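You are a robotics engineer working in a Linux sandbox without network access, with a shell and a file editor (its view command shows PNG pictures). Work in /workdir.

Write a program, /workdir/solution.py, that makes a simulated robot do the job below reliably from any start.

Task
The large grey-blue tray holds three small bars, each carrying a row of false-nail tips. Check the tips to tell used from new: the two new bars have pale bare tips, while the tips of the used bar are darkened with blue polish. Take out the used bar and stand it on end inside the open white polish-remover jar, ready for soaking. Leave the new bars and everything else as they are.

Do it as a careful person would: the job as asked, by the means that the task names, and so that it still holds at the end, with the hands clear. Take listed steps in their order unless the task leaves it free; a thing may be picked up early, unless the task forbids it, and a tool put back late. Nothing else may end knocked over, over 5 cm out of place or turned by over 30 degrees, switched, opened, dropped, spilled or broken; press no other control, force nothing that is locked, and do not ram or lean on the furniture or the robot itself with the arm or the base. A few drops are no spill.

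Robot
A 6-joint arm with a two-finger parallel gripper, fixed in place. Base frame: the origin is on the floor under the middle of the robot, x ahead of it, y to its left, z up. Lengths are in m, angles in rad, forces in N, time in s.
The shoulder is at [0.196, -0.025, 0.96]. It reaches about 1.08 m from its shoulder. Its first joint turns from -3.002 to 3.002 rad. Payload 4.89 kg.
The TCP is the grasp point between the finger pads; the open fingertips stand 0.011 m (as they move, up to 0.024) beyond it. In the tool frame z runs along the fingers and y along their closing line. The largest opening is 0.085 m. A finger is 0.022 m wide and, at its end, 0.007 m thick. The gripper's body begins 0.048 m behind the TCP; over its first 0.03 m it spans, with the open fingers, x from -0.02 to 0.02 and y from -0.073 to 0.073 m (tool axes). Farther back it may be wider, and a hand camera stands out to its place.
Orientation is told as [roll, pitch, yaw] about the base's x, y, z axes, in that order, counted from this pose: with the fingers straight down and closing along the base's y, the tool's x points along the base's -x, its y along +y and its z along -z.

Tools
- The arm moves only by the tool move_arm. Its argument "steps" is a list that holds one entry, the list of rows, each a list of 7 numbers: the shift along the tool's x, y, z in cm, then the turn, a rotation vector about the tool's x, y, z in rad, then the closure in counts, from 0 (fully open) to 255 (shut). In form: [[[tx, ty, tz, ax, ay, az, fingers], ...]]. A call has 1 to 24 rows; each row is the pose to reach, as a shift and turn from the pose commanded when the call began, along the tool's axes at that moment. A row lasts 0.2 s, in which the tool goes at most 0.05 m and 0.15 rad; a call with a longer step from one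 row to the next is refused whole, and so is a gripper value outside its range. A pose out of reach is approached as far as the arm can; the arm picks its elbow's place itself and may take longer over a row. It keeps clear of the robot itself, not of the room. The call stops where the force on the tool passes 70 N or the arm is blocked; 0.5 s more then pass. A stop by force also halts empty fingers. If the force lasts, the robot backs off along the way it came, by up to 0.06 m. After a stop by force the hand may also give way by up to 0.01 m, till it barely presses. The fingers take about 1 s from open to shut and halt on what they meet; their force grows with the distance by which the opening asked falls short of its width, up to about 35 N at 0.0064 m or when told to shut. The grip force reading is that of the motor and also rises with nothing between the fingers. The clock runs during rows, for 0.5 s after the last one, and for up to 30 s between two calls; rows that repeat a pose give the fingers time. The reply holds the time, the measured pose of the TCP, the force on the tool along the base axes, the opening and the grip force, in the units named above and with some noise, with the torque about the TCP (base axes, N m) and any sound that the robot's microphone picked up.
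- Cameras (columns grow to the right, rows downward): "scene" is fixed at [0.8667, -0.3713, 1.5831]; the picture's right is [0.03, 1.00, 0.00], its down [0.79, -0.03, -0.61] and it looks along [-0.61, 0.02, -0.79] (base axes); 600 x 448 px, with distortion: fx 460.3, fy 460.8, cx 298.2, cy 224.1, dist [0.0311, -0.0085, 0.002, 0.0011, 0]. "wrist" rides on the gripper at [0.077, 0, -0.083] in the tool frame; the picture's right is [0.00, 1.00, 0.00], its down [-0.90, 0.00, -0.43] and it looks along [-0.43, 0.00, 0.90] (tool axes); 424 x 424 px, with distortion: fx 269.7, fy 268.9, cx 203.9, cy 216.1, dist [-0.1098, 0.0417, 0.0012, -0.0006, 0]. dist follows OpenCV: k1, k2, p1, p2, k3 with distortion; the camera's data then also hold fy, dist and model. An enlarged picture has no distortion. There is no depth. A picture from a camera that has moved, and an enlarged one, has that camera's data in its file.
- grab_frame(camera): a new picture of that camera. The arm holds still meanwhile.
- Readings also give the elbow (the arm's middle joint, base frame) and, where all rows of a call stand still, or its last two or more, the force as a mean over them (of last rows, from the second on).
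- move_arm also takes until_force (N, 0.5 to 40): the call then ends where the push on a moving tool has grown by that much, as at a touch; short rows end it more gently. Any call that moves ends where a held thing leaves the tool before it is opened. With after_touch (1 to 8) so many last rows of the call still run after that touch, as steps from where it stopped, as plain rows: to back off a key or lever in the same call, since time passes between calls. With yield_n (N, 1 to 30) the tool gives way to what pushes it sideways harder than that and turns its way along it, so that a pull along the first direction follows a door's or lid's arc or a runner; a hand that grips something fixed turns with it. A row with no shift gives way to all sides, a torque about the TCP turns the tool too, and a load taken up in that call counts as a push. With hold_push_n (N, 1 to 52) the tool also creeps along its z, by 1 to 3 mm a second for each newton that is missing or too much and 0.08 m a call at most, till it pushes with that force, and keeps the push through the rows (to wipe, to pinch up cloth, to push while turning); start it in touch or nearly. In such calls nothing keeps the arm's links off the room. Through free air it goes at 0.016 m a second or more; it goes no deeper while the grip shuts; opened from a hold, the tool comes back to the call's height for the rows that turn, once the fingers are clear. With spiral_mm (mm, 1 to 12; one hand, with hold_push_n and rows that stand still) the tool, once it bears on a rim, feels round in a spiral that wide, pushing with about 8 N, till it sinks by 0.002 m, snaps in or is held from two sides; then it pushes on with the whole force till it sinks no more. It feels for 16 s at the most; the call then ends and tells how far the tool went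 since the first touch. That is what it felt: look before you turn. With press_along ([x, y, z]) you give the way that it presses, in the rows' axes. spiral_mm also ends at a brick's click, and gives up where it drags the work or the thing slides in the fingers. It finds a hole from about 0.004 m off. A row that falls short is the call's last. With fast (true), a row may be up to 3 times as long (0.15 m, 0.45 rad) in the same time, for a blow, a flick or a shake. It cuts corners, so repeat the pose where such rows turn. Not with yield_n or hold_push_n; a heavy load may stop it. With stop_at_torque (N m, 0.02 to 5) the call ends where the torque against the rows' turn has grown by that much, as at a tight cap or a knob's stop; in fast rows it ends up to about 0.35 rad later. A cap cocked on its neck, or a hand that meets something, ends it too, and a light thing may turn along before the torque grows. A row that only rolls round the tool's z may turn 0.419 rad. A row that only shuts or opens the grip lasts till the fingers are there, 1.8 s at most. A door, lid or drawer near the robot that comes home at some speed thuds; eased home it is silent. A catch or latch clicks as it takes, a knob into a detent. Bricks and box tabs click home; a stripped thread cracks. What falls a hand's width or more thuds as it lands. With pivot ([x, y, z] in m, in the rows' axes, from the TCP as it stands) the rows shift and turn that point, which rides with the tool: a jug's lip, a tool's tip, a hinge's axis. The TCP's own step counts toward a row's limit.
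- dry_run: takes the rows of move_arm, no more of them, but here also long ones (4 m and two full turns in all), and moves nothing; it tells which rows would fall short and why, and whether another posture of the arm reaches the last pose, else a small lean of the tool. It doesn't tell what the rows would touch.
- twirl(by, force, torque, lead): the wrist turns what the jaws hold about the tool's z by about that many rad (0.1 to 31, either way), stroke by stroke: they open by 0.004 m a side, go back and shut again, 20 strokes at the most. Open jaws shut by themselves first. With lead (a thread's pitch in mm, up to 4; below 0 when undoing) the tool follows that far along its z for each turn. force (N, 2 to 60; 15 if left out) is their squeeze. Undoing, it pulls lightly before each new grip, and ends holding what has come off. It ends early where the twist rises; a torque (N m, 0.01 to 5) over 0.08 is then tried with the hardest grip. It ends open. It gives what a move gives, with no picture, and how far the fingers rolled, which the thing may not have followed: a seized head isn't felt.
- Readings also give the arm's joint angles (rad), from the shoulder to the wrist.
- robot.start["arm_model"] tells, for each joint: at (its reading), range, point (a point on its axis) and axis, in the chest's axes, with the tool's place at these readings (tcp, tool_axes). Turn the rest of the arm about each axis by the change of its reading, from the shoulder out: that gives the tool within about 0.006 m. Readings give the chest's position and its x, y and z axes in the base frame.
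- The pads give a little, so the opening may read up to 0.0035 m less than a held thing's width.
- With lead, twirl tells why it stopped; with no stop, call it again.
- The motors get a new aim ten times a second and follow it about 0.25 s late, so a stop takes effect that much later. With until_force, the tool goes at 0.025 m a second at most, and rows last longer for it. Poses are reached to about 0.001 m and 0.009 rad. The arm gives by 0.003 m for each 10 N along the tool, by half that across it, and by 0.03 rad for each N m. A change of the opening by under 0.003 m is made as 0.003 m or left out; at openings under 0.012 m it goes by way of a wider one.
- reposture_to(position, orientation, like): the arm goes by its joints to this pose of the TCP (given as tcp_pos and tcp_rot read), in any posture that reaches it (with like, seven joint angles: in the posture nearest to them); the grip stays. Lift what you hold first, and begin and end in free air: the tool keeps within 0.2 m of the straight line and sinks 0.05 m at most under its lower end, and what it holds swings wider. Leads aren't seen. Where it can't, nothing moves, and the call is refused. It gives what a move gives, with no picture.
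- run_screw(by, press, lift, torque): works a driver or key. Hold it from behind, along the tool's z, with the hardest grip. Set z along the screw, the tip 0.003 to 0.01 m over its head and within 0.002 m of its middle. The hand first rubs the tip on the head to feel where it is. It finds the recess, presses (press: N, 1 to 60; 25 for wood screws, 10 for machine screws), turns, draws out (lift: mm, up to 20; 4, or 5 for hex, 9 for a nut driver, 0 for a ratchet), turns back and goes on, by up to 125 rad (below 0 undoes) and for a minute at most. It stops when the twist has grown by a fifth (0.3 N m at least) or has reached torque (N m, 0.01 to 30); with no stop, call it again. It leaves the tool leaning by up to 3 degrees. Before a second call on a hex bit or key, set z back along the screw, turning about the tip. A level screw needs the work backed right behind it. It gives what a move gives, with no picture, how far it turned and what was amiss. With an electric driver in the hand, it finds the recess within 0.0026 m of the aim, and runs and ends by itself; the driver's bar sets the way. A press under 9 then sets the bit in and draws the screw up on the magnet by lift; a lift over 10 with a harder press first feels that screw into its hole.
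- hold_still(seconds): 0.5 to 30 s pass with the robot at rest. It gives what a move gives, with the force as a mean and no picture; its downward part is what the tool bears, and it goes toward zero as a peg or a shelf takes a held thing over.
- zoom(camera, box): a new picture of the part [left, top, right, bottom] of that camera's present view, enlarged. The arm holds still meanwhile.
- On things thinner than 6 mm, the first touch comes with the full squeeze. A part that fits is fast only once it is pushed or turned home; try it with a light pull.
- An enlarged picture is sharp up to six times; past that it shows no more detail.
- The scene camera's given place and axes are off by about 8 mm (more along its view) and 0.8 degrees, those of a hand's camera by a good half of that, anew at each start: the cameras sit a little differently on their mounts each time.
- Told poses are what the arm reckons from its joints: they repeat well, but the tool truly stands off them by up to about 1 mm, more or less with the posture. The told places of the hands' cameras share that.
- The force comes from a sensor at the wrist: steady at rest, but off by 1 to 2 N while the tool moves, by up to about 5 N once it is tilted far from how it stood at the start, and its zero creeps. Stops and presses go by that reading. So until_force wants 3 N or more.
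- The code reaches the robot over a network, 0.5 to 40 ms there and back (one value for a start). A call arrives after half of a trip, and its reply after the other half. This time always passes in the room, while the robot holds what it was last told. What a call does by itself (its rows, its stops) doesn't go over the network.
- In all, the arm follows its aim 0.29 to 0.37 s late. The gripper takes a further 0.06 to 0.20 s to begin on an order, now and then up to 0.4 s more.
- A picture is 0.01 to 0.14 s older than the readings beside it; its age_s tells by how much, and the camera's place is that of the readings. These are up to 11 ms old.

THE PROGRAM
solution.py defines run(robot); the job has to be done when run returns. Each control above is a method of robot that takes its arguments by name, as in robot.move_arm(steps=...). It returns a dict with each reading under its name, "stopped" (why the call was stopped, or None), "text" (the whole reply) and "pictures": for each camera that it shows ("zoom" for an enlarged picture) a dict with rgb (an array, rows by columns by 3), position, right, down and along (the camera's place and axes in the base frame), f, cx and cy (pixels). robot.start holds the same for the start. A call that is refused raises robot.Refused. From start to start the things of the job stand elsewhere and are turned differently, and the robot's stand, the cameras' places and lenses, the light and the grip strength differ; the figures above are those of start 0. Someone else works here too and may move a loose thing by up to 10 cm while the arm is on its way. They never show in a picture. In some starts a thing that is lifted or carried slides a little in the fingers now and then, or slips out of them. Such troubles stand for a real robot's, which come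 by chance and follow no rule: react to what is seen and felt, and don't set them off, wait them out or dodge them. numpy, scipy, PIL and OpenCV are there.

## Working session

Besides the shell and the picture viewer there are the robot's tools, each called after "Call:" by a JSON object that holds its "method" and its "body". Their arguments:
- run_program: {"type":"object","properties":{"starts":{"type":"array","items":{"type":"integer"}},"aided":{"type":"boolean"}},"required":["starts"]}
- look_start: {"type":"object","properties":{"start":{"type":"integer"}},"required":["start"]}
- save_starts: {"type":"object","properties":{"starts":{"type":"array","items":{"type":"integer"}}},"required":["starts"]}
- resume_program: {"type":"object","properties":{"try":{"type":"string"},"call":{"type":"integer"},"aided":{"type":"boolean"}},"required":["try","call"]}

Start 0 reads:
t: 0.0
tcp_pos: [0.1279, -0.3664, 1.1242]
tcp_rot: [0.0, 0.0, 0.002]
contact_force: [0.0, 0.0, 0.0]
torque: [0.0, 0.0, 0.0]
width: 0.0852
finger_force: 0.1
joint angles: [-1.756, -0.346, 0.0, 1.901, 1.555, 1.571, -1.756]
elbow: [0.0929, 0.1399, 1.36]
chest position: [0.0, -0.0001, 0.96]
chest axes: [[1.0, 0.0004, 0.0], [-0.0004, 1.0, 0.0], [0.0, 0.0, 1.0]]
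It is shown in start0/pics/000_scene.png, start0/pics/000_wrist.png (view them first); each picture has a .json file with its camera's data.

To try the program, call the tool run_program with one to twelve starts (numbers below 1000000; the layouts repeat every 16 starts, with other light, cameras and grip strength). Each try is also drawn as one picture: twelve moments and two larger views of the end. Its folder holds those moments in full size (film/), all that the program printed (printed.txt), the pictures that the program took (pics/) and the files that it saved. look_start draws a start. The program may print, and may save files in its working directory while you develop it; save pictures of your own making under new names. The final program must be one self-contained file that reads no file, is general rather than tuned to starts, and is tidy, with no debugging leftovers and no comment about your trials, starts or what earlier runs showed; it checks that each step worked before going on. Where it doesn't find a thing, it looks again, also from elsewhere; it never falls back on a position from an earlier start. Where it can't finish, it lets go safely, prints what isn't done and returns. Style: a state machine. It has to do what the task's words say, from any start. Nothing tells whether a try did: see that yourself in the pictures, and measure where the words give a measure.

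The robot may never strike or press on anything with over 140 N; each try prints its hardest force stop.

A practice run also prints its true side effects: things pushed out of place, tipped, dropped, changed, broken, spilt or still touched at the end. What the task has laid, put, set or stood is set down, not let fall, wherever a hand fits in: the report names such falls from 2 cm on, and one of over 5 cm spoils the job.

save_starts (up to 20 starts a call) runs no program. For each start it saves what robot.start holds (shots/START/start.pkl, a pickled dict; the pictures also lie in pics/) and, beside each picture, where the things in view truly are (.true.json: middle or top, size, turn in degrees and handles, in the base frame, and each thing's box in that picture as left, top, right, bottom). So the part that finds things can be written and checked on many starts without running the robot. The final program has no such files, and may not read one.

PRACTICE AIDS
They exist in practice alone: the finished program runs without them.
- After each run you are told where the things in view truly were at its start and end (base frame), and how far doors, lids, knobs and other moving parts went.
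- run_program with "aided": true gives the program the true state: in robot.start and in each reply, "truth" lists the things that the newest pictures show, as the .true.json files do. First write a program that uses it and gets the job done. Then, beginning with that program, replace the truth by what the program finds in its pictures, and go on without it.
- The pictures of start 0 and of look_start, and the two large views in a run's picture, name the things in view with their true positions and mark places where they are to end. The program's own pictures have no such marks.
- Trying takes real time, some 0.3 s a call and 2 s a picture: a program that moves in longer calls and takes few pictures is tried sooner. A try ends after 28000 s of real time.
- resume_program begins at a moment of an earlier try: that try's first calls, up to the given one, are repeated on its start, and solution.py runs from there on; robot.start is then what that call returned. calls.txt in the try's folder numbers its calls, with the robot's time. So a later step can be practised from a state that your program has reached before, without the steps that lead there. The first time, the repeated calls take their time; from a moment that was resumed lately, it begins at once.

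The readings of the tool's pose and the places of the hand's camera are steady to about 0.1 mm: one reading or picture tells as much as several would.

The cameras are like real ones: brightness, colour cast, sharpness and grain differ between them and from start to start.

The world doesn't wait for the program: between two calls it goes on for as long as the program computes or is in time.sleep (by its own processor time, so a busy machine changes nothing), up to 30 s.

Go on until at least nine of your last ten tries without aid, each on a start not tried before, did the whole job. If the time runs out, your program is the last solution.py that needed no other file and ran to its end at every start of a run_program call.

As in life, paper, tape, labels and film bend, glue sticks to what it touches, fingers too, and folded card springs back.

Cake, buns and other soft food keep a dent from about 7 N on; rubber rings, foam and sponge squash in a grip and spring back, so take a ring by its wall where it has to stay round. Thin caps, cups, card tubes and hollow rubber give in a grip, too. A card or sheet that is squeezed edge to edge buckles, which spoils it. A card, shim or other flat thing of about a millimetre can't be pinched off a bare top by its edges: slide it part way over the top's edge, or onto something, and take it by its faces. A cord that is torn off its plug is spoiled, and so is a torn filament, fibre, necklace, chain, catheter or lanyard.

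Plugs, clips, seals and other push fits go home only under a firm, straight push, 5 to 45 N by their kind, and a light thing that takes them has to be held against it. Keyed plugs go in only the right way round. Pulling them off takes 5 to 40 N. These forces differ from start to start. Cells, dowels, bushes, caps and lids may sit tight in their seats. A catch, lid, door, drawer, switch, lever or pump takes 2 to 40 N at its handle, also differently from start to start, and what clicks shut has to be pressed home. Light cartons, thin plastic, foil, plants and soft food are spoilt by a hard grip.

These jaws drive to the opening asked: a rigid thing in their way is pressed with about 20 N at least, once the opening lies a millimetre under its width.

```bash
cd /workdir; ls -laR . | head -50; cat start0/pics/*.json
```

```text
.:
total 16
drwxr-xr-x  4 agent agent 4096 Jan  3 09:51 .
drwxr-xr-x 22 root  root  4096 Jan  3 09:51 ..
drwxr-xr-x  2 agent agent 4096 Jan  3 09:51 pics
drwxr-xr-x  3 agent agent 4096 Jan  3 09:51 start0

./pics:
total 8
drwxr-xr-x 2 agent agent 4096 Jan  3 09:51 .
drwxr-xr-x 4 agent agent 4096 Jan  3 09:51 ..

./start0:
total 12
drwxr-xr-x 3 agent agent 4096 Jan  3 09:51 .
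drwxr-xr-x 4 agent agent 4096 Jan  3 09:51 ..
drwxr-xr-x 2 agent agent 4096 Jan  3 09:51 pics

./start0/pics:
total 588
drwxr-xr-x 2 agent agent   4096 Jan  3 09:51 .
drwxr-xr-x 3 agent agent   4096 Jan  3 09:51 ..
-rw-r--r-- 1 agent agent    275 Jan  1  1970 000_scene.json
-rw-r--r-- 1 agent agent 334559 Jan  1  1970 000_scene.png
-rw-r--r-- 1 agent agent    274 Jan  1  1970 000_wrist.json
-rw-r--r-- 1 agent agent 245910 Jan  1  1970 000_wrist.png
{"position": [0.8667, -0.3713, 1.5831], "right": [0.0332, 0.9994, 0.0], "down": [0.7939, -0.0264, -0.6075], "along": [-0.6071, 0.0202, -0.7943], "f": 460.3, "cx": 298.2, "cy": 224.1, "fy": 460.8, "dist": [0.0311, -0.0085, 0.002, 0.0011, 0], "model": "radial", "age_s": 0.096}{"position": [0.0504, -0.3662, 1.2086], "right": [-0.0007, 1.0, 0.0003], "down": [0.9028, 0.0005, 0.4301], "along": [0.4301, 0.0006, -0.9028], "f": 269.7, "cx": 203.9, "cy": 216.1, "fy": 268.9, "dist": [-0.1098, 0.0417, 0.0012, -0.0006, 0], "model": "radial", "age_s": 0.04}
```

View /workdir/start0/pics/000_scene.png

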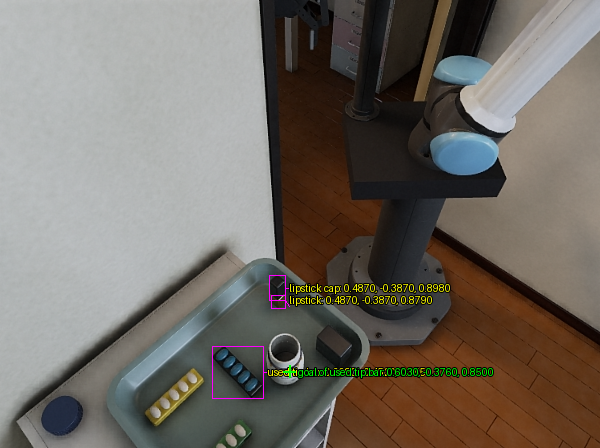

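View /workdir/start0/pics/000_wrist.png

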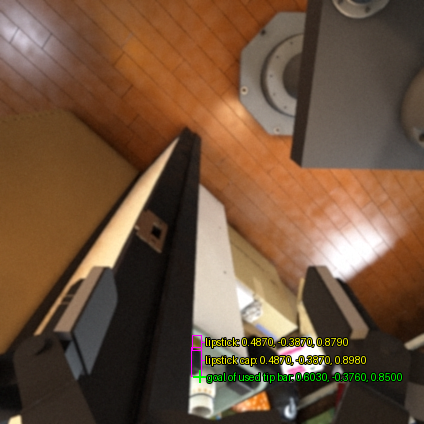

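Call:
{"method": "save_starts", "body": {"starts": [0,1,2,3,4,5,6,7,8,9,10,11,12,13,14,15]}}

```text
shots/0: start.pkl, pics/000_scene.true.json, pics/000_wrist.true.json
shots/1: start.pkl, pics/000_scene.true.json, pics/000_wrist.true.json
shots/2: start.pkl, pics/000_scene.true.json, pics/000_wrist.true.json
shots/3: start.pkl, pics/000_scene.true.json, pics/000_wrist.true.json
shots/4: start.pkl, pics/000_scene.true.json, pics/000_wrist.true.json
shots/5: start.pkl, pics/000_scene.true.json, pics/000_wrist.true.json
shots/6: start.pkl, pics/000_scene.true.json, pics/000_wrist.true.json
shots/7: start.pkl, pics/000_scene.true.json, pics/000_wrist.true.json
shots/8: start.pkl, pics/000_scene.true.json, pics/000_wrist.true.json
shots/9: start.pkl, pics/000_scene.true.json, pics/000_wrist.true.json
shots/10: start.pkl, pics/000_scene.true.json, pics/000_wrist.true.json
shots/11: start.pkl, pics/000_scene.true.json, pics/000_wrist.true.json
shots/12: start.pkl, pics/000_scene.true.json, pics/000_wrist.true.json
shots/13: start.pkl, pics/000_scene.true.json, pics/000_wrist.true.json
shots/14: start.pkl, pics/000_scene.true.json, pics/000_wrist.true.json
shots/15: start.pkl, pics/000_scene.true.json, pics/000_wrist.true.json
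```

```bash
cd /workdir; ls shots/0 shots/0/pics; cat shots/0/pics/*.true.json; python3 -c "
import pickle
d=pickle.load(open('shots/0/start.pkl','rb'))
for k,v in d.items():
    if k=='pictures':
        for c,p in v.items(): print(c,{a:(b if a!='rgb' else b.shape) for a,b in p.items()})
    else: print(k,':',v)
"; nproc; python3 -V; python3 -c "import cv2,scipy,numpy; print(cv2.__version__,scipy.__version__,numpy.__version__)"; pip list 2>/dev/null
```

```text
shots/0:
pics
start.pkl

shots/0/pics:
000_scene.json
000_scene.png
000_scene.true.json
000_wrist.json
000_wrist.png
000_wrist.true.json
{"time_s": 0.0, "things": [{"name": "used tip bar", "centre": [0.608, -0.452, 0.855], "size": [0.092, 0.026, 0.018], "yaw": 45.0, "tilt": 0, "foot_top_z": [0.846, 0.864], "box": [212, 346, 263, 398]}, {"name": "remover jar", "top": [0.603, -0.376, 0.85], "size": [0.038, 0.038], "yaw": 135.0}, {"name": "lipstick cap", "centre": [0.487, -0.387, 0.898], "size": [0.02, 0.02, 0.044], "yaw": -45.0, "tilt": 0, "foot_top_z": [0.876, 0.92], "box": [269, 275, 285, 300]}, {"name": "lipstick", "centre": [0.487, -0.387, 0.879], "size": [0.019, 0.019, 0.066], "yaw": -45.0, "tilt": 0, "foot_top_z": [0.846, 0.912], "box": [271, 295, 285, 308]}]}{"time_s": 0.0, "things": [{"name": "used tip bar", "centre": [0.608, -0.452, 0.855], "size": [0.092, 0.026, 0.018], "yaw": 45.0, "tilt": 0, "foot_top_z": [0.846, 0.864]}, {"name": "remover jar", "top": [0.603, -0.376, 0.85], "size": [0.038, 0.038], "yaw": 135.0}, {"name": "lipstick cap", "centre": [0.487, -0.387, 0.898], "size": [0.02, 0.02, 0.044], "yaw": -45.0, "tilt": 0, "foot_top_z": [0.876, 0.92], "box": [191, 347, 201, 376]}, {"name": "lipstick", "centre": [0.487, -0.387, 0.879], "size": [0.019, 0.019, 0.066], "yaw": -45.0, "tilt": 0, "foot_top_z":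 [0.846, 0.912], "box": [192, 335, 201, 350]}]}stopped : None
text : t: 0.0
tcp_pos: [0.1279, -0.3664, 1.1242]
tcp_rot: [0.0, 0.0, 0.002]
contact_force: [0.0, 0.0, 0.0]
torque: [0.0, 0.0, 0.0]
width: 0.0852
finger_force: 0.1
joint angles: [-1.756, -0.346, 0.0, 1.901, 1.555, 1.571, -1.756]
elbow: [0.0929, 0.1399, 1.36]
chest position: [0.0, -0.0001, 0.96]
chest axes: [[1.0, 0.0004, 0.0], [-0.0004, 1.0, 0.0], [0.0, 0.0, 1.0]]
t : 0.0
tcp_pos : [0.1279, -0.3664, 1.1242]
tcp_rot : [0.0, 0.0, 0.002]
contact_force : [0.0, 0.0, 0.0]
torque : [0.0, 0.0, 0.0]
width : 0.0852
finger_force : 0.1
joint angles : [-1.756, -0.346, 0.0, 1.901, 1.555, 1.571, -1.756]
elbow : [0.0929, 0.1399, 1.36]
chest position : [0.0, -0.0001, 0.96]
chest axes : [[1.0, 0.0004, 0.0], [-0.0004, 1.0, 0.0], [0.0, 0.0, 1.0]]
scene {'position': array([ 0.8667, -0.3713,  1.5831]), 'right': array([0.0332, 0.9994, 0.    ]), 'down': array([ 0.7939, -0.0264, -0.6075]), 'along': array([-0.6071,  0.0202, -0.7943]), 'f': 460.3, 'cx': 298.2, 'cy': 224.1, 'fy': 460.8, 'dist': array([ 0.0311, -0.0085,  0.002 ,  0.0011,  0.    ]), 'model': 'radial', 'age_s': 0.096, 'rgb': (448, 600, 3)}
wrist {'position': array([ 0.0504, -0.3662,  1.2086]), 'right': array([-7.e-04,  1.e+00,  3.e-04]), 'down': array([9.028e-01, 5.000e-04, 4.301e-01]), 'along': array([ 4.301e-01,  6.000e-04, -9.028e-01]), 'f': 269.7, 'cx': 203.9, 'cy': 216.1, 'fy': 268.9, 'dist': array([-0.1098,  0.0417,  0.0012, -0.0006,  0.    ]), 'model': 'radial', 'age_s': 0.04, 'rgb': (424, 424, 3)}
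arm_model : {'at': [-1.75545, -0.34592, 0.0, 1.90049, 1.55474, 1.57097, -1.75632], 'range': [[-2.96706, 2.96706], [-1.65806, 1.95477], [0.0, 0.0], [0.03491, 2.86234], [-1.15192, 4.76475], [-2.96706, 2.96706], [-3.05433, 3.05433]], 'point': [[0.06, 0.0, 0.0], [0.1957, -0.0253, 0.0], [0.1957, -0.0253, 0.0], [0.0933, 0.1404, 0.3998], [0.0214, -0.2449, 0.4062], [0.1462, -0.2682, 0.4062], [0.1279, -0.3665, 0.3062]], 'axis': [[0.0, 0.0, 1.0], [0.983, -0.1836, 0.0], [0.0, 0.0, 0.0], [0.983, -0.1836, 0.0], [-0.983, 0.1836, 0.0], [0.1836, 0.983, -0.0002], [-0.0002, -0.0002, -1.0]], 'slides': [False, False, False, False, False, False, False], 'tcp': [0.1278, -0.3666, 0.1642], 'tool_axes': [[-1.0, -0.0009, 0.0002], [-0.0009, 1.0, -0.0002], [-0.0002, -0.0002, -1.0]]}
2
Python 3.13.15
4.12.0 1.16.1 2.3.5
```

```bash
cd /workdir; python3 -c "
import pickle,numpy as np
from PIL import Image,ImageDraw
for cam in ['scene','wrist']:
  for part in range(2):
    ims=[]
    for s in range(part*8,part*8+8):
        d=pickle.load(open(f'shots/{s}/start.pkl','rb'))
        im=Image.fromarray(d['pictures'][cam]['rgb']); ImageDraw.Draw(im).text((5,5),str(s),fill=(255,0,0)); ims.append(im)
    w,h=ims[0].size
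    n=3 if cam=='scene' else 4
    M=Image.new('RGB',(w*n,h*((8+n-1)//n)))
    for i,im in enumerate(ims): M.paste(im,((i%n)*w,(i//n)*h))
    M.save(f'/tmp/m_{cam}{part}.png')
"
```

```text
(no output)
```

View /tmp/m_scene0.png

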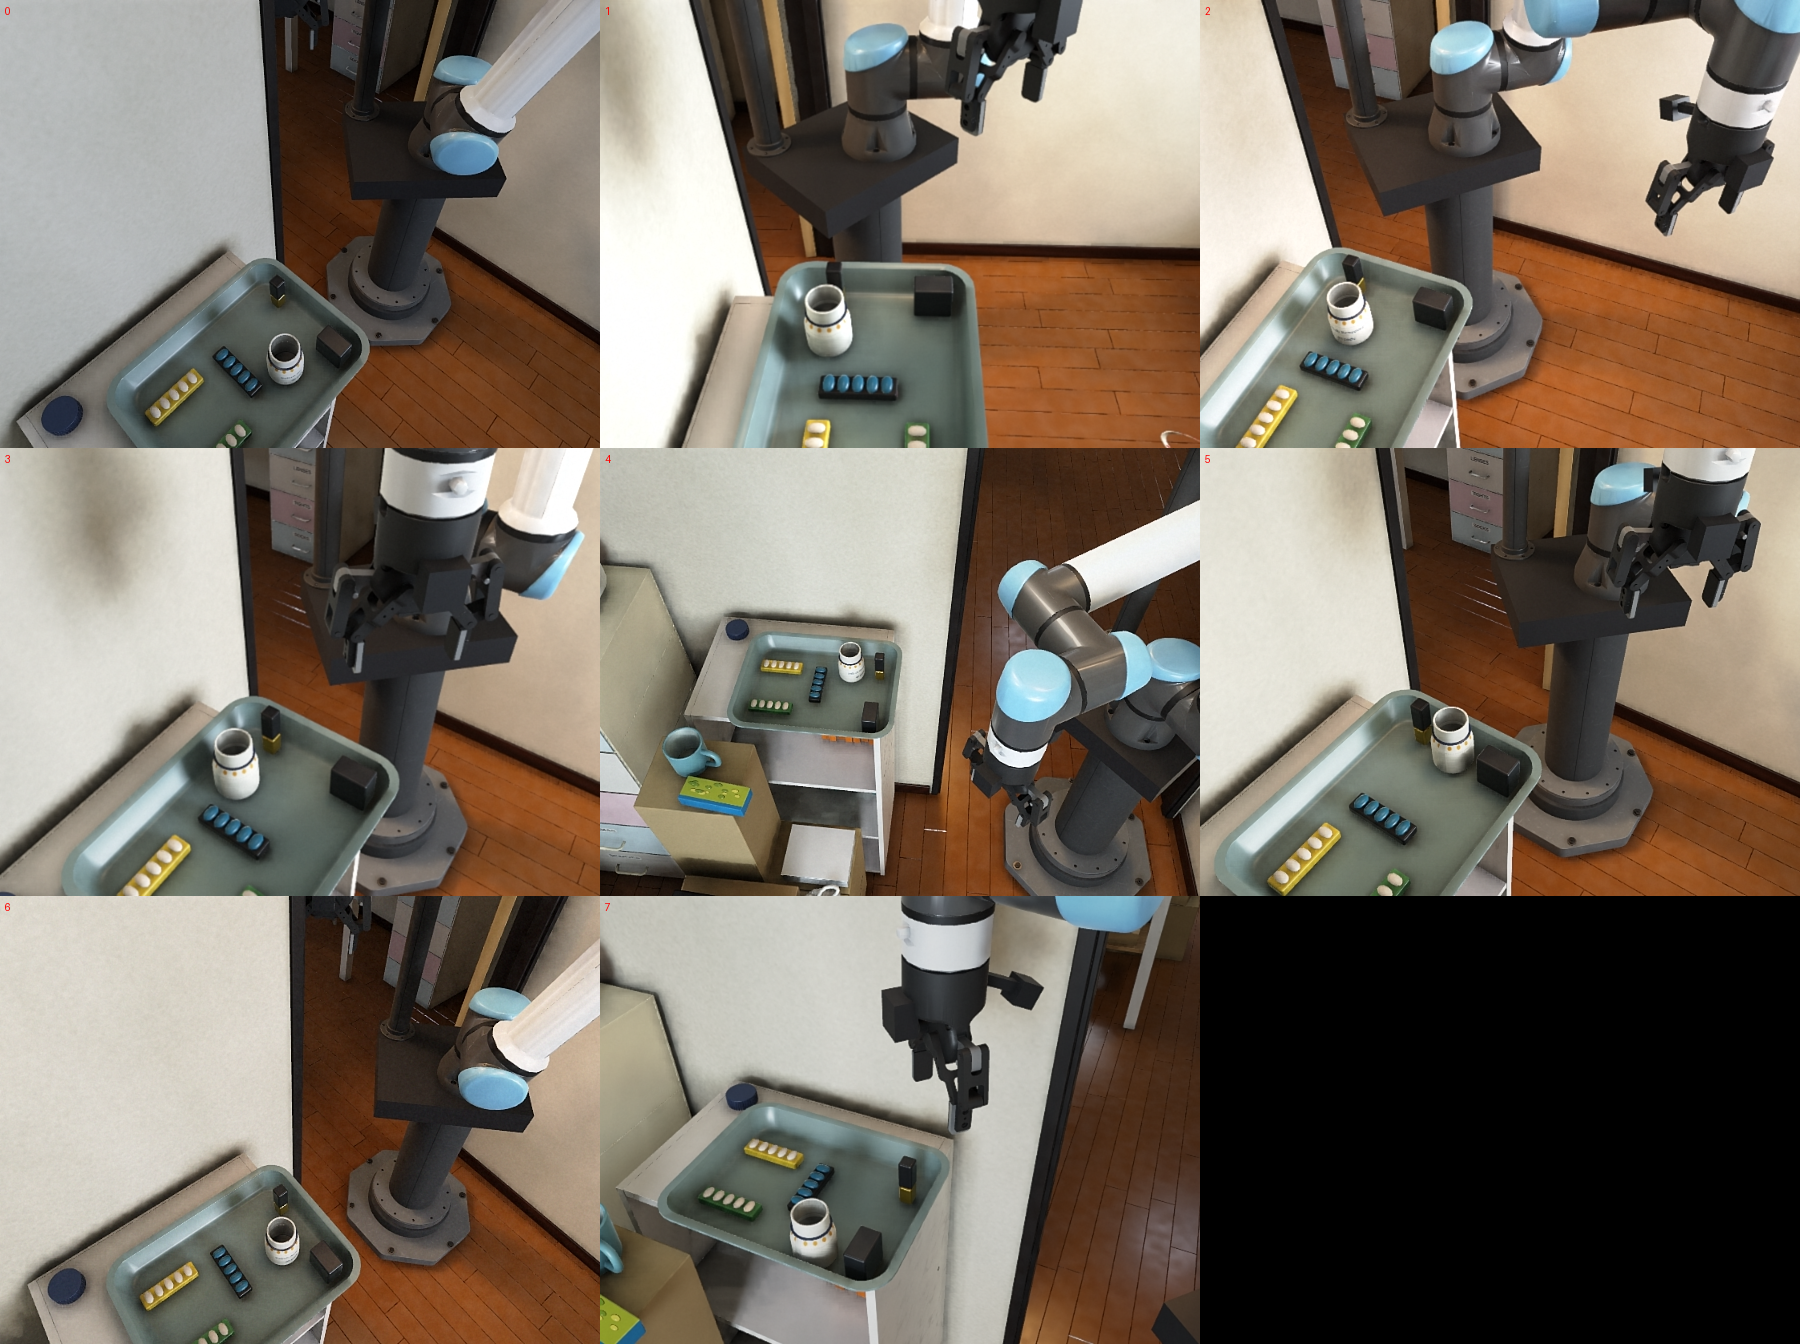

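View /tmp/m_scene1.png

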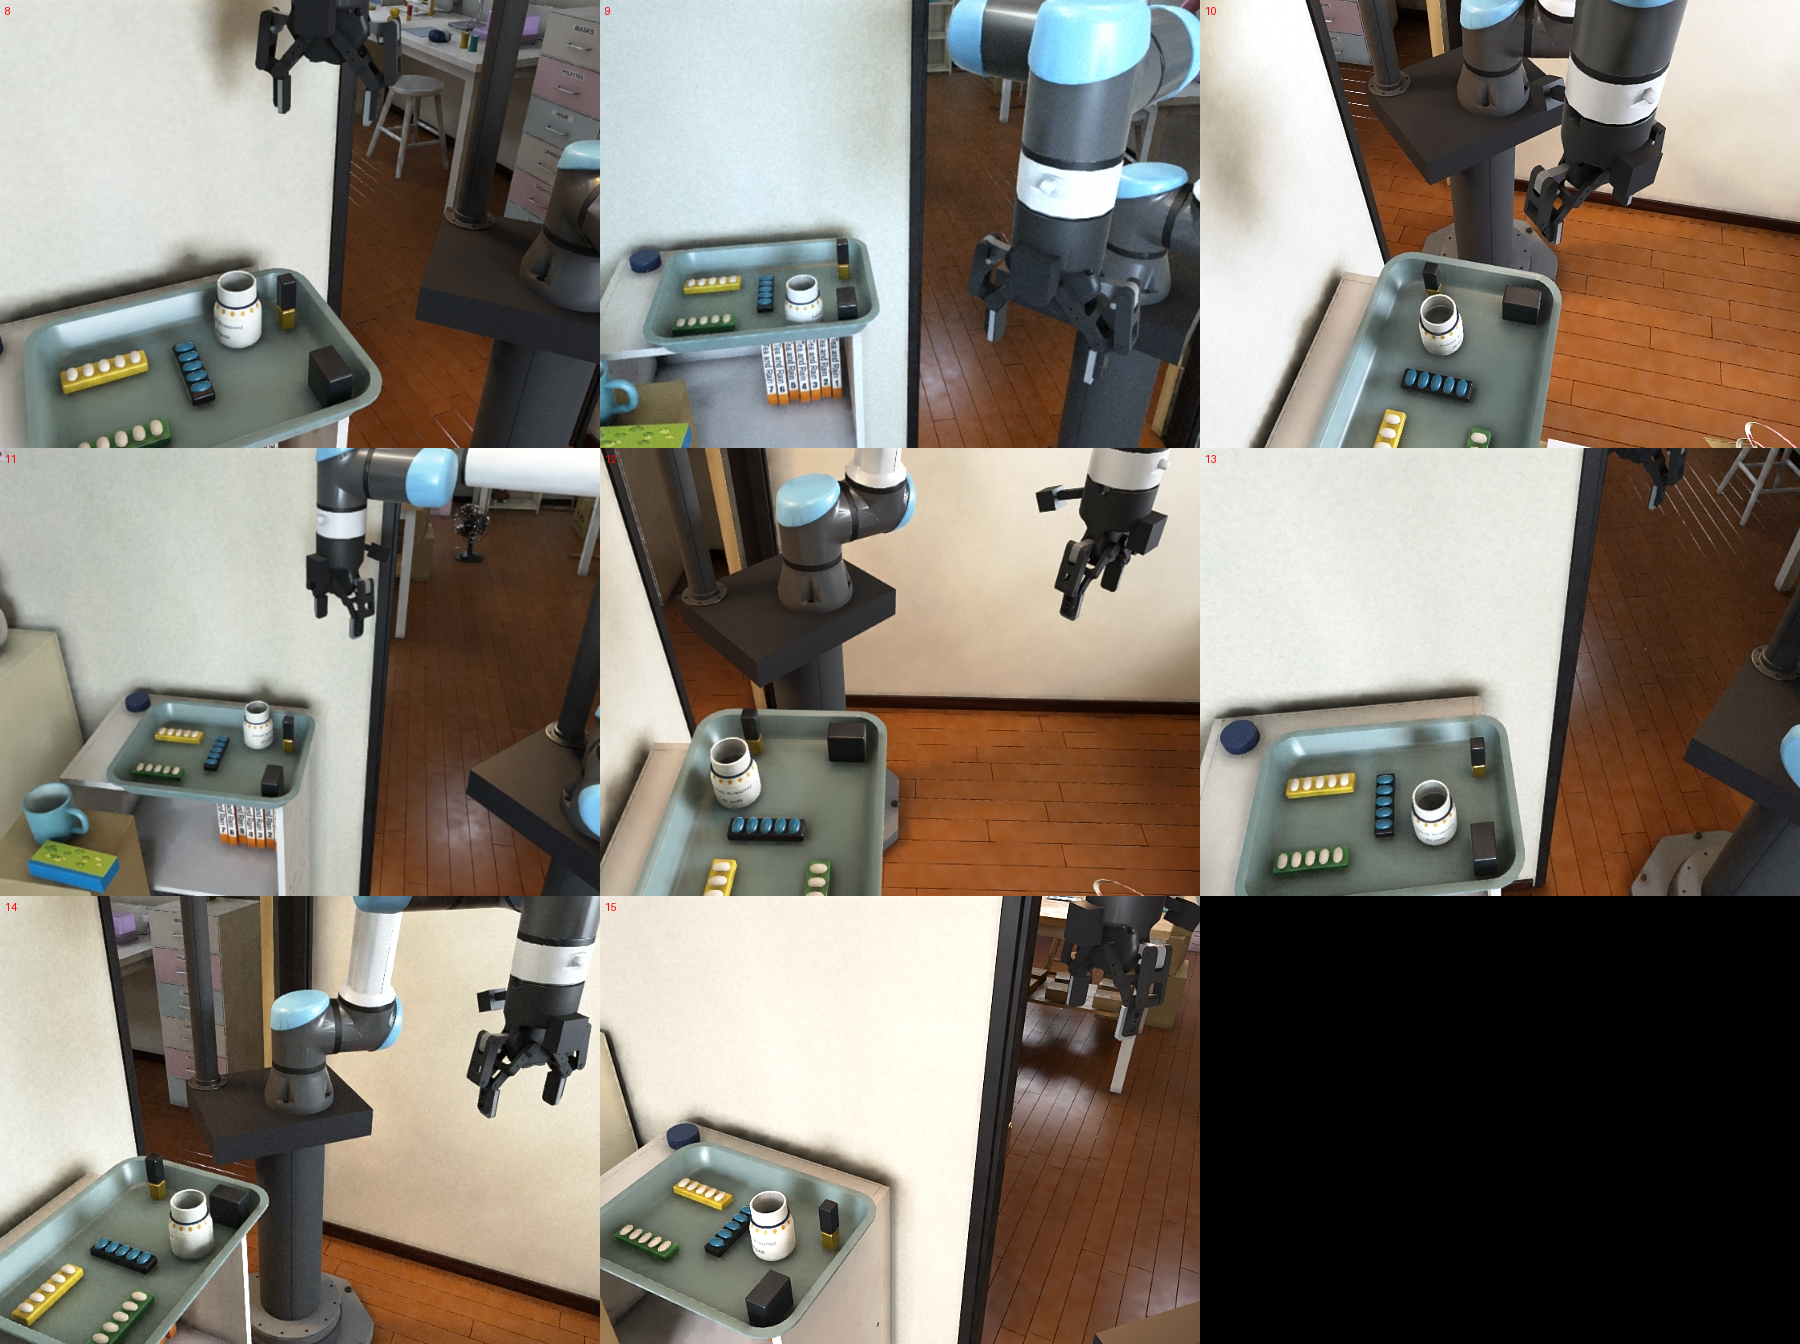

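View /tmp/m_wrist0.png

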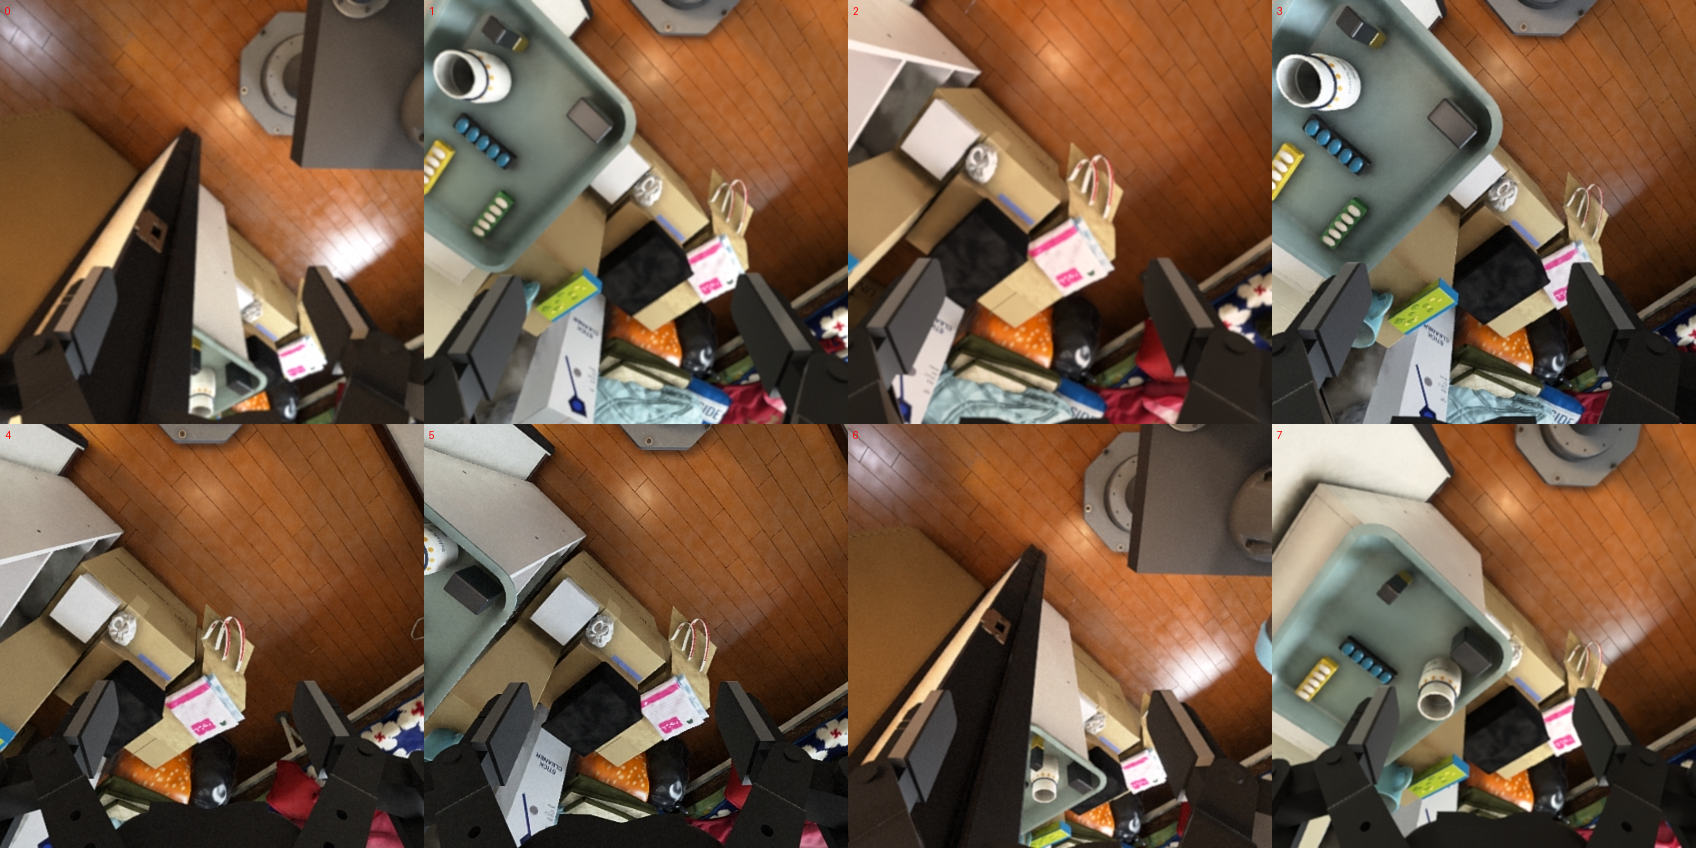

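```bash
cd /workdir; python3 -c "
import pickle,json,numpy as np
for s in range(16):
    d=pickle.load(open(f'shots/{s}/start.pkl','rb'))
    t=json.load(open(f'shots/{s}/pics/000_scene.true.json'))
    p=d['pictures']['scene']
    print(s,d['tcp_pos'],d['tcp_rot'],d['joint angles'],d['chest position'],'cam',p['position'],p['along'],p['f'],p['rgb'].shape, d['pictures']['wrist']['f'])
    for o in t['things']: print('     ',o['name'],o.get('centre',o.get('top')),o['size'],o['yaw'],o.get('foot_top_z'))
"
```

```text
0 [0.1279, -0.3664, 1.1242] [0.0, 0.0, 0.002] [-1.756, -0.346, 0.0, 1.901, 1.555, 1.571, -1.756] [0.0, -0.0001, 0.96] cam [ 0.8667 -0.3713  1.5831] [-0.6071  0.0202 -0.7943] 460.3 (448, 600, 3) 269.7
      used tip bar [0.608, -0.452, 0.855] [0.092, 0.026, 0.018] 45.0 [0.846, 0.864]
      remover jar [0.603, -0.376, 0.85] [0.038, 0.038] 135.0 None
      lipstick cap [0.487, -0.387, 0.898] [0.02, 0.02, 0.044] -45.0 [0.876, 0.92]
      lipstick [0.487, -0.387, 0.879] [0.019, 0.019, 0.066] -45.0 [0.846, 0.912]
1 [0.5158, -0.2188, 1.1537] [0.0, 0.0, 0.0] [-0.716, -0.009, 0.0, 1.553, 1.543, 1.571, -0.716] [-0.0001, -0.0001, 0.9601] cam [ 0.8085 -0.6238  1.4358] [-0.5572  0.5064 -0.6581] 560.3 (448, 600, 3) 269.7
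      used tip bar [0.502, -0.417, 0.855] [0.092, 0.026, 0.018] 45.0 [0.846, 0.864]
      remover jar [0.421, -0.397, 0.85] [0.038, 0.038] -55.0 None
      powder case [0.474, -0.264, 0.871] [0.03, 0.05, 0.05] -45.0 [0.846, 0.896]
      lipstick cap [0.38, -0.352, 0.898] [0.02, 0.02, 0.044] -45.0 [0.876, 0.92]
      nail remover jar [0.421, -0.397, 0.886] [0.056, 0.056, 0.08] -55.0 [0.846, 0.926]
      lipstick [0.38, -0.352, 0.879] [0.019, 0.019, 0.066] -45.0 [0.846, 0.912]
      plastic tray [0.507, -0.405, 0.862] [0.33, 0.245, 0.04] -45.0 [0.842, 0.882]
      bare tip bar [0.615, -0.431, 0.855] [0.092, 0.026, 0.018] -45.0 [0.846, 0.864]
      bare tip bar [0.537, -0.509, 0.855] [0.092, 0.026, 0.018] -45.0 [0.846, 0.864]
2 [0.6477, 0.0682, 1.0677] [0.0, 0.0, 0.0] [-0.113, 0.213, 0.0, 1.527, 1.738, 1.571, -0.112] [-0.0, 0.0001, 0.96] cam [ 1.0002 -0.3655  1.5659] [-0.6347  0.2839 -0.7187] 591.1 (448, 600, 3) 269.7
      used tip bar [0.537, -0.382, 0.855] [0.092, 0.026, 0.018] 45.0 [0.846, 0.864]
      remover jar [0.479, -0.341, 0.85] [0.038, 0.038] 59.0 None
      powder case [0.509, -0.229, 0.871] [0.03, 0.05, 0.05] -45.0 [0.846, 0.896]
3 [0.515, -0.2425, 1.1169] [-0.002, 0.0, 0.0] [-0.752, 0.016, 0.0, 1.621, 1.637, 1.573, -0.752] [0.0001, 0.0001, 0.9599] cam [ 0.8947 -0.4072  1.4617] [-0.7187  0.1355 -0.682 ] 577.0 (448, 600, 3) 269.7
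      used tip bar [0.502, -0.417, 0.855] [0.092, 0.026, 0.018] 45.0 [0.846, 0.864]
      remover jar [0.429, -0.404, 0.85] [0.038, 0.038] -146.0 None
      powder case [0.474, -0.264, 0.871] [0.03, 0.05, 0.05] -45.0 [0.846, 0.896]
      lipstick cap [0.381, -0.352, 0.898] [0.02, 0.02, 0.044] -45.0 [0.876, 0.92]
      nail remover jar [0.429, -0.404, 0.886] [0.056, 0.056, 0.08] -146.0 [0.846, 0.926]
      lipstick [0.381, -0.352, 0.879] [0.019, 0.019, 0.066] -45.0 [0.846, 0.912]
      plastic tray [0.507, -0.405, 0.862] [0.33, 0.245, 0.04] -45.0 [0.842, 0.882]
      bare tip bar [0.615, -0.431, 0.855] [0.092, 0.026, 0.018] -45.0 [0.846, 0.864]
      bare tip bar [0.538, -0.509, 0.855] [0.092, 0.026, 0.018] -45.0 [0.846, 0.864]
      face mask box [0.803, -0.336, 0.824] [0.13, 0.05, 0.028] -51.0 [0.81, 0.838]
      plastic mug [0.792, -0.426, 0.848] [0.113, 0.074, 0.075] 125.0 [0.81, 0.885]
4 [0.5606, 0.0137, 1.0833] [0.0, -0.002, 0.0] [-0.244, -0.012, 0.0, 1.737, 1.724, 1.571, -0.244] [-0.0, -0.0001, 0.96] cam [0.9376 0.2308 1.8882] [-0.3943 -0.475  -0.7867] 591.1 (448, 600, 3) 269.7
      used tip bar [0.573, -0.488, 0.855] [0.092, 0.026, 0.018] 45.0 [0.846, 0.864]
      remover jar [0.494, -0.471, 0.85] [0.038, 0.038] -171.0 None
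      powder case [0.544, -0.335, 0.871] [0.03, 0.05, 0.05] -45.0 [0.846, 0.896]
5 [0.537, -0.1445, 1.1115] [0.0, 0.0, 0.0] [-0.567, -0.024, 0.0, 1.676, 1.651, 1.571, -0.565] [0.0001, -0.0, 0.9601] cam [ 1.0016 -0.4259  1.495 ] [-0.7154  0.1484 -0.6828] 589.7 (448, 600, 3) 269.7
      used tip bar [0.573, -0.488, 0.855] [0.092, 0.026, 0.018] 45.0 [0.846, 0.864]
      remover jar [0.493, -0.387, 0.85] [0.038, 0.038] -128.0 None
      powder case [0.545, -0.335, 0.871] [0.03, 0.05, 0.05] -45.0 [0.846, 0.896]
      nail remover jar [0.493, -0.387, 0.886] [0.056, 0.056, 0.08] -128.0 [0.846, 0.926]
      lipstick cap [0.451, -0.423, 0.898] [0.02, 0.02, 0.044] -45.0 [0.876, 0.92]
      lipstick [0.451, -0.423, 0.879] [0.019, 0.019, 0.066] -45.0 [0.846, 0.912]
      plastic tray [0.578, -0.476, 0.862] [0.33, 0.245, 0.04] -45.0 [0.842, 0.882]
6 [0.1466, -0.3592, 1.1683] [-0.002, 0.0, 0.0] [-1.705, -0.347, 0.0, 1.789, 1.443, 1.571, -1.705] [-0.0001, -0.0, 0.96] cam [ 0.8459 -0.3133  1.594 ] [-0.6016 -0.0767 -0.7951] 446.7 (448, 600, 3) 269.7
      used tip bar [0.608, -0.452, 0.855] [0.092, 0.026, 0.018] 45.0 [0.846, 0.864]
      remover jar [0.559, -0.374, 0.85] [0.038, 0.038] 135.0 None
      lipstick cap [0.487, -0.387, 0.898] [0.02, 0.02, 0.044] -45.0 [0.876, 0.92]
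7 [0.4193, -0.3588, 1.1019] [0.002, 0.0, 0.002] [-1.052, 0.0, 0.0, 1.674, 1.672, 1.571, -1.054] [-0.0001, 0.0001, 0.9601] cam [0.6211 0.066  1.4626] [-0.2848 -0.7143 -0.6393] 591.1 (448, 600, 3) 269.7
      used tip bar [0.538, -0.523, 0.855] [0.092, 0.026, 0.018] 45.0 [0.846, 0.864]
      remover jar [0.56, -0.414, 0.85] [0.038, 0.038] -56.0 None
      lipstick cap [0.416, -0.458, 0.898] [0.02, 0.02, 0.044] -45.0 [0.876, 0.92]
      powder case [0.509, -0.37, 0.871] [0.03, 0.05, 0.05] -45.0 [0.846, 0.896]
      lipstick [0.416, -0.458, 0.879] [0.019, 0.019, 0.066] -45.0 [0.846, 0.912]
      nail remover jar [0.56, -0.414, 0.886] [0.056, 0.056, 0.08] -56.0 [0.846, 0.926]
      plastic tray [0.543, -0.511, 0.862] [0.33, 0.245, 0.04] -45.0 [0.842, 0.882]
      bare tip bar [0.651, -0.537, 0.855] [0.092, 0.026, 0.018] -45.0 [0.846, 0.864]
      bare tip bar [0.573, -0.615, 0.855] [0.092, 0.026, 0.018] -45.0 [0.846, 0.864]
8 [0.3588, -0.3197, 1.1316] [-0.002, 0.001, 0.002] [-1.129, -0.178, 0.0, 1.761, 1.585, 1.574, -1.131] [-0.0, -0.0, 0.96] cam [ 0.9469 -0.1392  1.3378] [-0.813  -0.2909 -0.5044] 591.1 (448, 600, 3) 269.7
      used tip bar [0.502, -0.417, 0.855] [0.092, 0.026, 0.018] 45.0 [0.846, 0.864]
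      remover jar [0.419, -0.4, 0.85] [0.038, 0.038] 69.0 None
      lipstick cap [0.381, -0.352, 0.898] [0.02, 0.02, 0.044] -45.0 [0.876, 0.92]
      lipstick [0.381, -0.352, 0.879] [0.019, 0.019, 0.066] -45.0 [0.846, 0.912]
      nail remover jar [0.419, -0.4, 0.886] [0.056, 0.056, 0.08] 69.0 [0.846, 0.926]
      powder case [0.474, -0.264, 0.871] [0.03, 0.05, 0.05] -45.0 [0.846, 0.896]
      plastic tray [0.507, -0.405, 0.862] [0.33, 0.245, 0.04] -45.0 [0.842, 0.882]
      bare tip bar [0.538, -0.509, 0.855] [0.092, 0.026, 0.018] -45.0 [0.846, 0.864]
      bare tip bar [0.615, -0.431, 0.855] [0.092, 0.026, 0.018] -45.0 [0.846, 0.864]
9 [0.6465, 0.061, 1.0678] [0.0, 0.0, 0.0] [-0.126, 0.208, 0.0, 1.532, 1.74, 1.571, -0.126] [0.0, -0.0, 0.96] cam [1.0695 0.2003 1.4128] [-0.7149 -0.5236 -0.4634] 591.1 (448, 600, 3) 269.7
      used tip bar [0.537, -0.453, 0.855] [0.092, 0.026, 0.018] 45.0 [0.846, 0.864]
      remover jar [0.556, -0.345, 0.85] [0.038, 0.038] -144.0 None
      powder case [0.509, -0.3, 0.871] [0.03, 0.05, 0.05] -45.0 [0.846, 0.896]
10 [0.601, -0.2283, 1.1106] [0.0, 0.0, 0.002] [-0.63, 0.19, 0.0, 1.443, 1.634, 1.571, -0.63] [0.0001, -0.0001, 0.9601] cam [ 0.8473 -0.495   1.5414] [-0.5204  0.3247 -0.7898] 554.4 (448, 600, 3) 269.7
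      used tip bar [0.573, -0.417, 0.855] [0.092, 0.026, 0.018] 45.0 [0.846, 0.864]
      powder case [0.545, -0.264, 0.871] [0.03, 0.05, 0.05] -45.0 [0.846, 0.896]
      lipstick cap [0.451, -0.352, 0.898] [0.02, 0.02, 0.044] -45.0 [0.876, 0.92]
      nail remover jar [0.516, -0.376, 0.886] [0.056, 0.056, 0.08] 117.0 [0.846, 0.926]
      lipstick [0.451, -0.352, 0.879] [0.019, 0.019, 0.066] -45.0 [0.846, 0.912]
      plastic tray [0.578, -0.405, 0.862] [0.33, 0.245, 0.04] -45.0 [0.842, 0.882]
      bare tip bar [0.686, -0.431, 0.855] [0.092, 0.026, 0.018] -45.0 [0.846, 0.864]
      bare tip bar [0.608, -0.509, 0.855] [0.092, 0.026, 0.018] -45.0 [0.846, 0.864]
      face mask box [0.873, -0.336, 0.824] [0.13, 0.05, 0.028] -51.0 [0.81, 0.838]
11 [0.3949, -0.3519, 1.1355] [0.0, 0.002, 0.0] [-1.089, -0.058, 0.0, 1.646, 1.587, 1.571, -1.089] [0.0001, -0.0, 0.9599] cam [0.9411 0.3171 1.5657] [-0.4883 -0.6983 -0.5234] 591.1 (448, 600, 3) 269.7
      used tip bar [0.573, -0.488, 0.855] [0.092, 0.026, 0.018] 45.0 [0.846, 0.864]
      remover jar [0.485, -0.48, 0.85] [0.038, 0.038] -175.0 None
      lipstick cap [0.451, -0.423, 0.898] [0.02, 0.02, 0.044] -45.0 [0.876, 0.92]
      lipstick [0.451, -0.423, 0.879] [0.019, 0.019, 0.066] -45.0 [0.846, 0.912]
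      nail remover jar [0.485, -0.48, 0.886] [0.056, 0.056, 0.08] -175.0 [0.846, 0.926]
      powder case [0.545, -0.335, 0.871] [0.03, 0.05, 0.05] -45.0 [0.846, 0.896]
      plastic tray [0.578, -0.476, 0.862] [0.33, 0.245, 0.04] -45.0 [0.842, 0.882]
      bare tip bar [0.608, -0.58, 0.855] [0.092, 0.026, 0.018] -45.0 [0.846, 0.864]
      bare tip bar [0.686, -0.502, 0.855] [0.092, 0.026, 0.018] -45.0 [0.846, 0.864]
12 [0.6363, 0.0041, 1.0681] [0.0, 0.0, 0.0] [-0.227, 0.176, 0.0, 1.569, 1.747, 1.571, -0.227] [0.0, -0.0001, 0.9599] cam [ 0.9094 -0.6181  1.4767] [-0.5421  0.5352 -0.6478] 591.1 (448, 600, 3) 269.7
      used tip bar [0.502, -0.417, 0.855] [0.092, 0.026, 0.018] 45.0 [0.846, 0.864]
      remover jar [0.426, -0.409, 0.85] [0.038, 0.038] 45.0 None
      powder case [0.474, -0.264, 0.871] [0.03, 0.05, 0.05] -45.0 [0.846, 0.896]
13 [0.0737, -0.4483, 1.1162] [0.0, 0.0, 0.002] [-1.845, -0.15, 0.0, 1.777, 1.628, 1.571, -1.845] [-0.0001, -0.0002, 0.96] cam [ 0.772  -0.1283  1.5374] [-0.5274 -0.4335 -0.7307] 557.1 (448, 600, 3) 269.7
      used tip bar [0.573, -0.488, 0.855] [0.092, 0.026, 0.018] 45.0 [0.846, 0.864]
      lipstick cap [0.451, -0.423, 0.898] [0.02, 0.02, 0.044] -45.0 [0.876, 0.92]
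14 [0.6463, 0.0596, 1.0671] [0.002, 0.0, 0.0] [-0.129, 0.208, 0.0, 1.534, 1.74, 1.569, -0.129] [0.0001, 0.0, 0.9601] cam [ 1.14   -0.4199  1.3988] [-0.8027  0.3165 -0.5054] 591.1 (448, 600, 3) 269.7
      used tip bar [0.502, -0.417, 0.855] [0.092, 0.026, 0.018] 45.0 [0.846, 0.864]
      remover jar [0.511, -0.327, 0.85] [0.038, 0.038] -36.0 None
      powder case [0.474, -0.264, 0.871] [0.03, 0.05, 0.05] -45.0 [0.846, 0.896]
15 [0.1386, -0.3626, 1.17] [0.0, 0.0, 0.002] [-1.726, -0.342, 0.0, 1.78, 1.438, 1.571, -1.728] [0.0, -0.0001, 0.9601] cam [0.5557 0.1505 1.4393] [-0.2646 -0.7761 -0.5724] 591.1 (448, 600, 3) 269.7
      used tip bar [0.573, -0.488, 0.855] [0.092, 0.026, 0.018] 45.0 [0.846, 0.864]
      remover jar [0.524, -0.445, 0.85] [0.038, 0.038] 123.0 None
      lipstick cap [0.451, -0.423, 0.898] [0.02, 0.02, 0.044] -45.0 [0.876, 0.92]
      lipstick [0.451, -0.423, 0.879] [0.019, 0.019, 0.066] -45.0 [0.846, 0.912]
```

```bash
mkdir -p /workdir/dev; cd /workdir/dev; cat > lib.py <<'E'
import pickle,json,numpy as np,cv2
from scipy.spatial.transform import Rotation as Rot
def load(s):
    d=pickle.load(open(f'/workdir/shots/{s}/start.pkl','rb'))
    t=json.load(open(f'/workdir/shots/{s}/pics/000_scene.true.json'))['things']
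    return d,{o['name']:o for o in t}
U=np.array([1,-1,0])/2**.5; V=np.array([1,1,0])/2**.5
def tray_of(t):
    c=np.array(t['used tip bar']['centre'])+[0.005,0.012,0]; c[2]=0; return c
def KD(p):
    K=np.array([[p['f'],0,p['cx']],[0,p.get('fy',p['f']),p['cy']],[0,0,1.]]); return K,np.array(p.get('dist',np.zeros(5)),float)
def Rc(p): return np.array([p['right'],p['down'],p['along']],float).T
def proj(p,X):
    K,D=KD(p); Y=(np.atleast_2d(X)-p['position'])@Rc(p)
    return cv2.projectPoints(Y.astype(float),np.zeros(3),np.zeros(3),K,D)[0][:,0]
def ray(p,uv):
    K,D=KD(p); n=cv2.undistortPoints(np.atleast_2d(np.array(uv,float))[:,None],K,D)[:,0]
    r=np.c_[n,np.ones(len(n))]@Rc(p).T; return r/np.linalg.norm(r,axis=1)[:,None]
def hit(p,uv,z):
    r=ray(p,uv); return np.array(p['position'])+r*((z-p['position'][2])/r[:,2])[:,None]
E
python3 -c "
from lib import *
# wall right edge (outer edge of frame), and white/black boundary, picked by hand
outer={0:(280,200),1:(150,250),4:(368,120),7:(480,200),8:(345,200),9:(322,200),11:(388,200),13:(372,200),15:(403,200),3:(252,200),6:(302,200),14:(138,200)}
for s in range(16):
    d,t=load(s); c=tray_of(t); p=d['pictures']['scene']
    im=p['rgb'].astype(float).mean(2)
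    tcp=np.array(d['tcp_pos'])-c; cam=p['position']-c; b=np.array([0.06,0,0])-c
    j=t.get('remover jar',{}).get('top') or t.get('nail remover jar',{}).get('centre') or [9,9,9]
    j=np.array(j)-c
    print(s,'base uv',np.round([b@U,b@V],3),'tcp',np.round([tcp@U,tcp@V,tcp[2]],3),'cam',np.round([cam@U,cam@V,cam[2]],3),'jar',np.round([j@U,j@V],3))
A=[];B=[]
for s,uv in outer.items():
    d,t=load(s); c=tray_of(t); p=d['pictures']['scene']
    r=ray(p,uv)[0]; o=p['position']-c; r=np.array([r@U,r@V]); o=np.array([o@U,o@V]); n=np.array([-r[1],r[0]]); n/=np.linalg.norm(n); A.append(n);B.append(n@o)
A=np.array(A);B=np.array(B);x=np.linalg.lstsq(A,B,rcond=None)[0];print(x,np.round(A@x-B,3))
d,t=load(1);c=tray_of(t)
for o in json.load(open('/workdir/shots/3/pics/000_scene.true.json'))['things']:
    j=np.array(o.get('centre',o.get('top')))-c; print(o['name'],np.round([j@U,j@V,j[2]],3),o['size'])
"
```

```text
0 base uv [-0.702 -0.08 ] tcp [-0.395 -0.291  1.124] cam [0.131 0.228 1.583] jar [-0.052  0.038]
1 base uv [-0.602 -0.03 ] tcp [-0.125  0.138  1.154] cam [0.368 0.058 1.436] jar [-0.066 -0.055]
2 base uv [-0.602 -0.079] tcp [-0.235  0.385  1.068] cam [0.321 0.327 1.566] jar [-0.065 -0.024]
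3 base uv [-0.602 -0.03 ] tcp [-0.109  0.121  1.117] cam [0.276 0.273 1.462] jar [-0.056 -0.054]
4 base uv [-0.703 -0.03 ] tcp [-0.359  0.334  1.083] cam [-0.246  0.754  1.888] jar [-0.063 -0.056]
5 base uv [-0.703 -0.03 ] tcp [-0.263  0.205  1.112] cam [0.264 0.335 1.495] jar [-0.123  0.003]
6 base uv [-0.702 -0.08 ] tcp [-0.387 -0.273  1.168] cam [0.075 0.254 1.594] jar [-0.085  0.008]
7 base uv [-0.703  0.02 ] tcp [-0.195  0.02   1.102] cam [-0.353  0.463  1.463] jar [-0.057  0.081]
8 base uv [-0.602 -0.03 ] tcp [-0.165 -0.044  1.132] cam [0.123 0.499 1.338] jar [-0.066 -0.059]
9 base uv [-0.653 -0.029] tcp [-0.281  0.429  1.068] cam [-0.08   0.826  1.413] jar [-0.058  0.078]
10 base uv [-0.653 -0.08 ] tcp [-0.109  0.141  1.111] cam [0.254 0.127 1.541] jar [-0.064 -0.023]
11 base uv [-0.703 -0.03 ] tcp [-0.217 -0.042  1.136] cam [-0.304  0.818  1.566] jar [-0.063 -0.069]
12 base uv [-0.602 -0.03 ] tcp [-0.198  0.381  1.068] cam [0.435 0.134 1.477] jar [-0.054 -0.06 ]
13 base uv [-0.703 -0.03 ] tcp [-0.376 -0.337  1.116] cam [-0.109  0.383  1.537] jar [-0.745 12.656]
14 base uv [-0.602 -0.03 ] tcp [-0.23   0.427  1.067] cam [0.458 0.437 1.399] jar [-0.052  0.058]
15 base uv [-0.703 -0.03 ] tcp [-0.391 -0.231  1.17 ] cam [-0.459  0.427  1.439] jar [-0.06  -0.016]
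[-0.30121684 -0.22204548] [-0.005 -0.001  0.005  0.025 -0.001 -0.01  -0.    -0.017 -0.008  0.004
  0.002  0.008]
used tip bar [ 0.005 -0.012  0.855] [0.092, 0.026, 0.018]
remover jar [-0.056 -0.054  0.85 ] [0.038, 0.038]
powder case [-0.123  0.076  0.871] [0.03, 0.05, 0.05]
lipstick cap [-0.127 -0.052  0.898] [0.02, 0.02, 0.044]
nail remover jar [-0.056 -0.054  0.886] [0.056, 0.056, 0.08]
lipstick [-0.127 -0.052  0.879] [0.019, 0.019, 0.066]
plastic tray [ 0.    -0.     0.862] [0.33, 0.245, 0.04]
bare tip bar [0.095 0.058 0.855] [0.092, 0.026, 0.018]
bare tip bar [ 0.095 -0.052  0.855] [0.092, 0.026, 0.018]
face mask box [0.161 0.258 0.824] [0.13, 0.05, 0.028]
plastic mug [0.216 0.187 0.848] [0.113, 0.074, 0.075]
```

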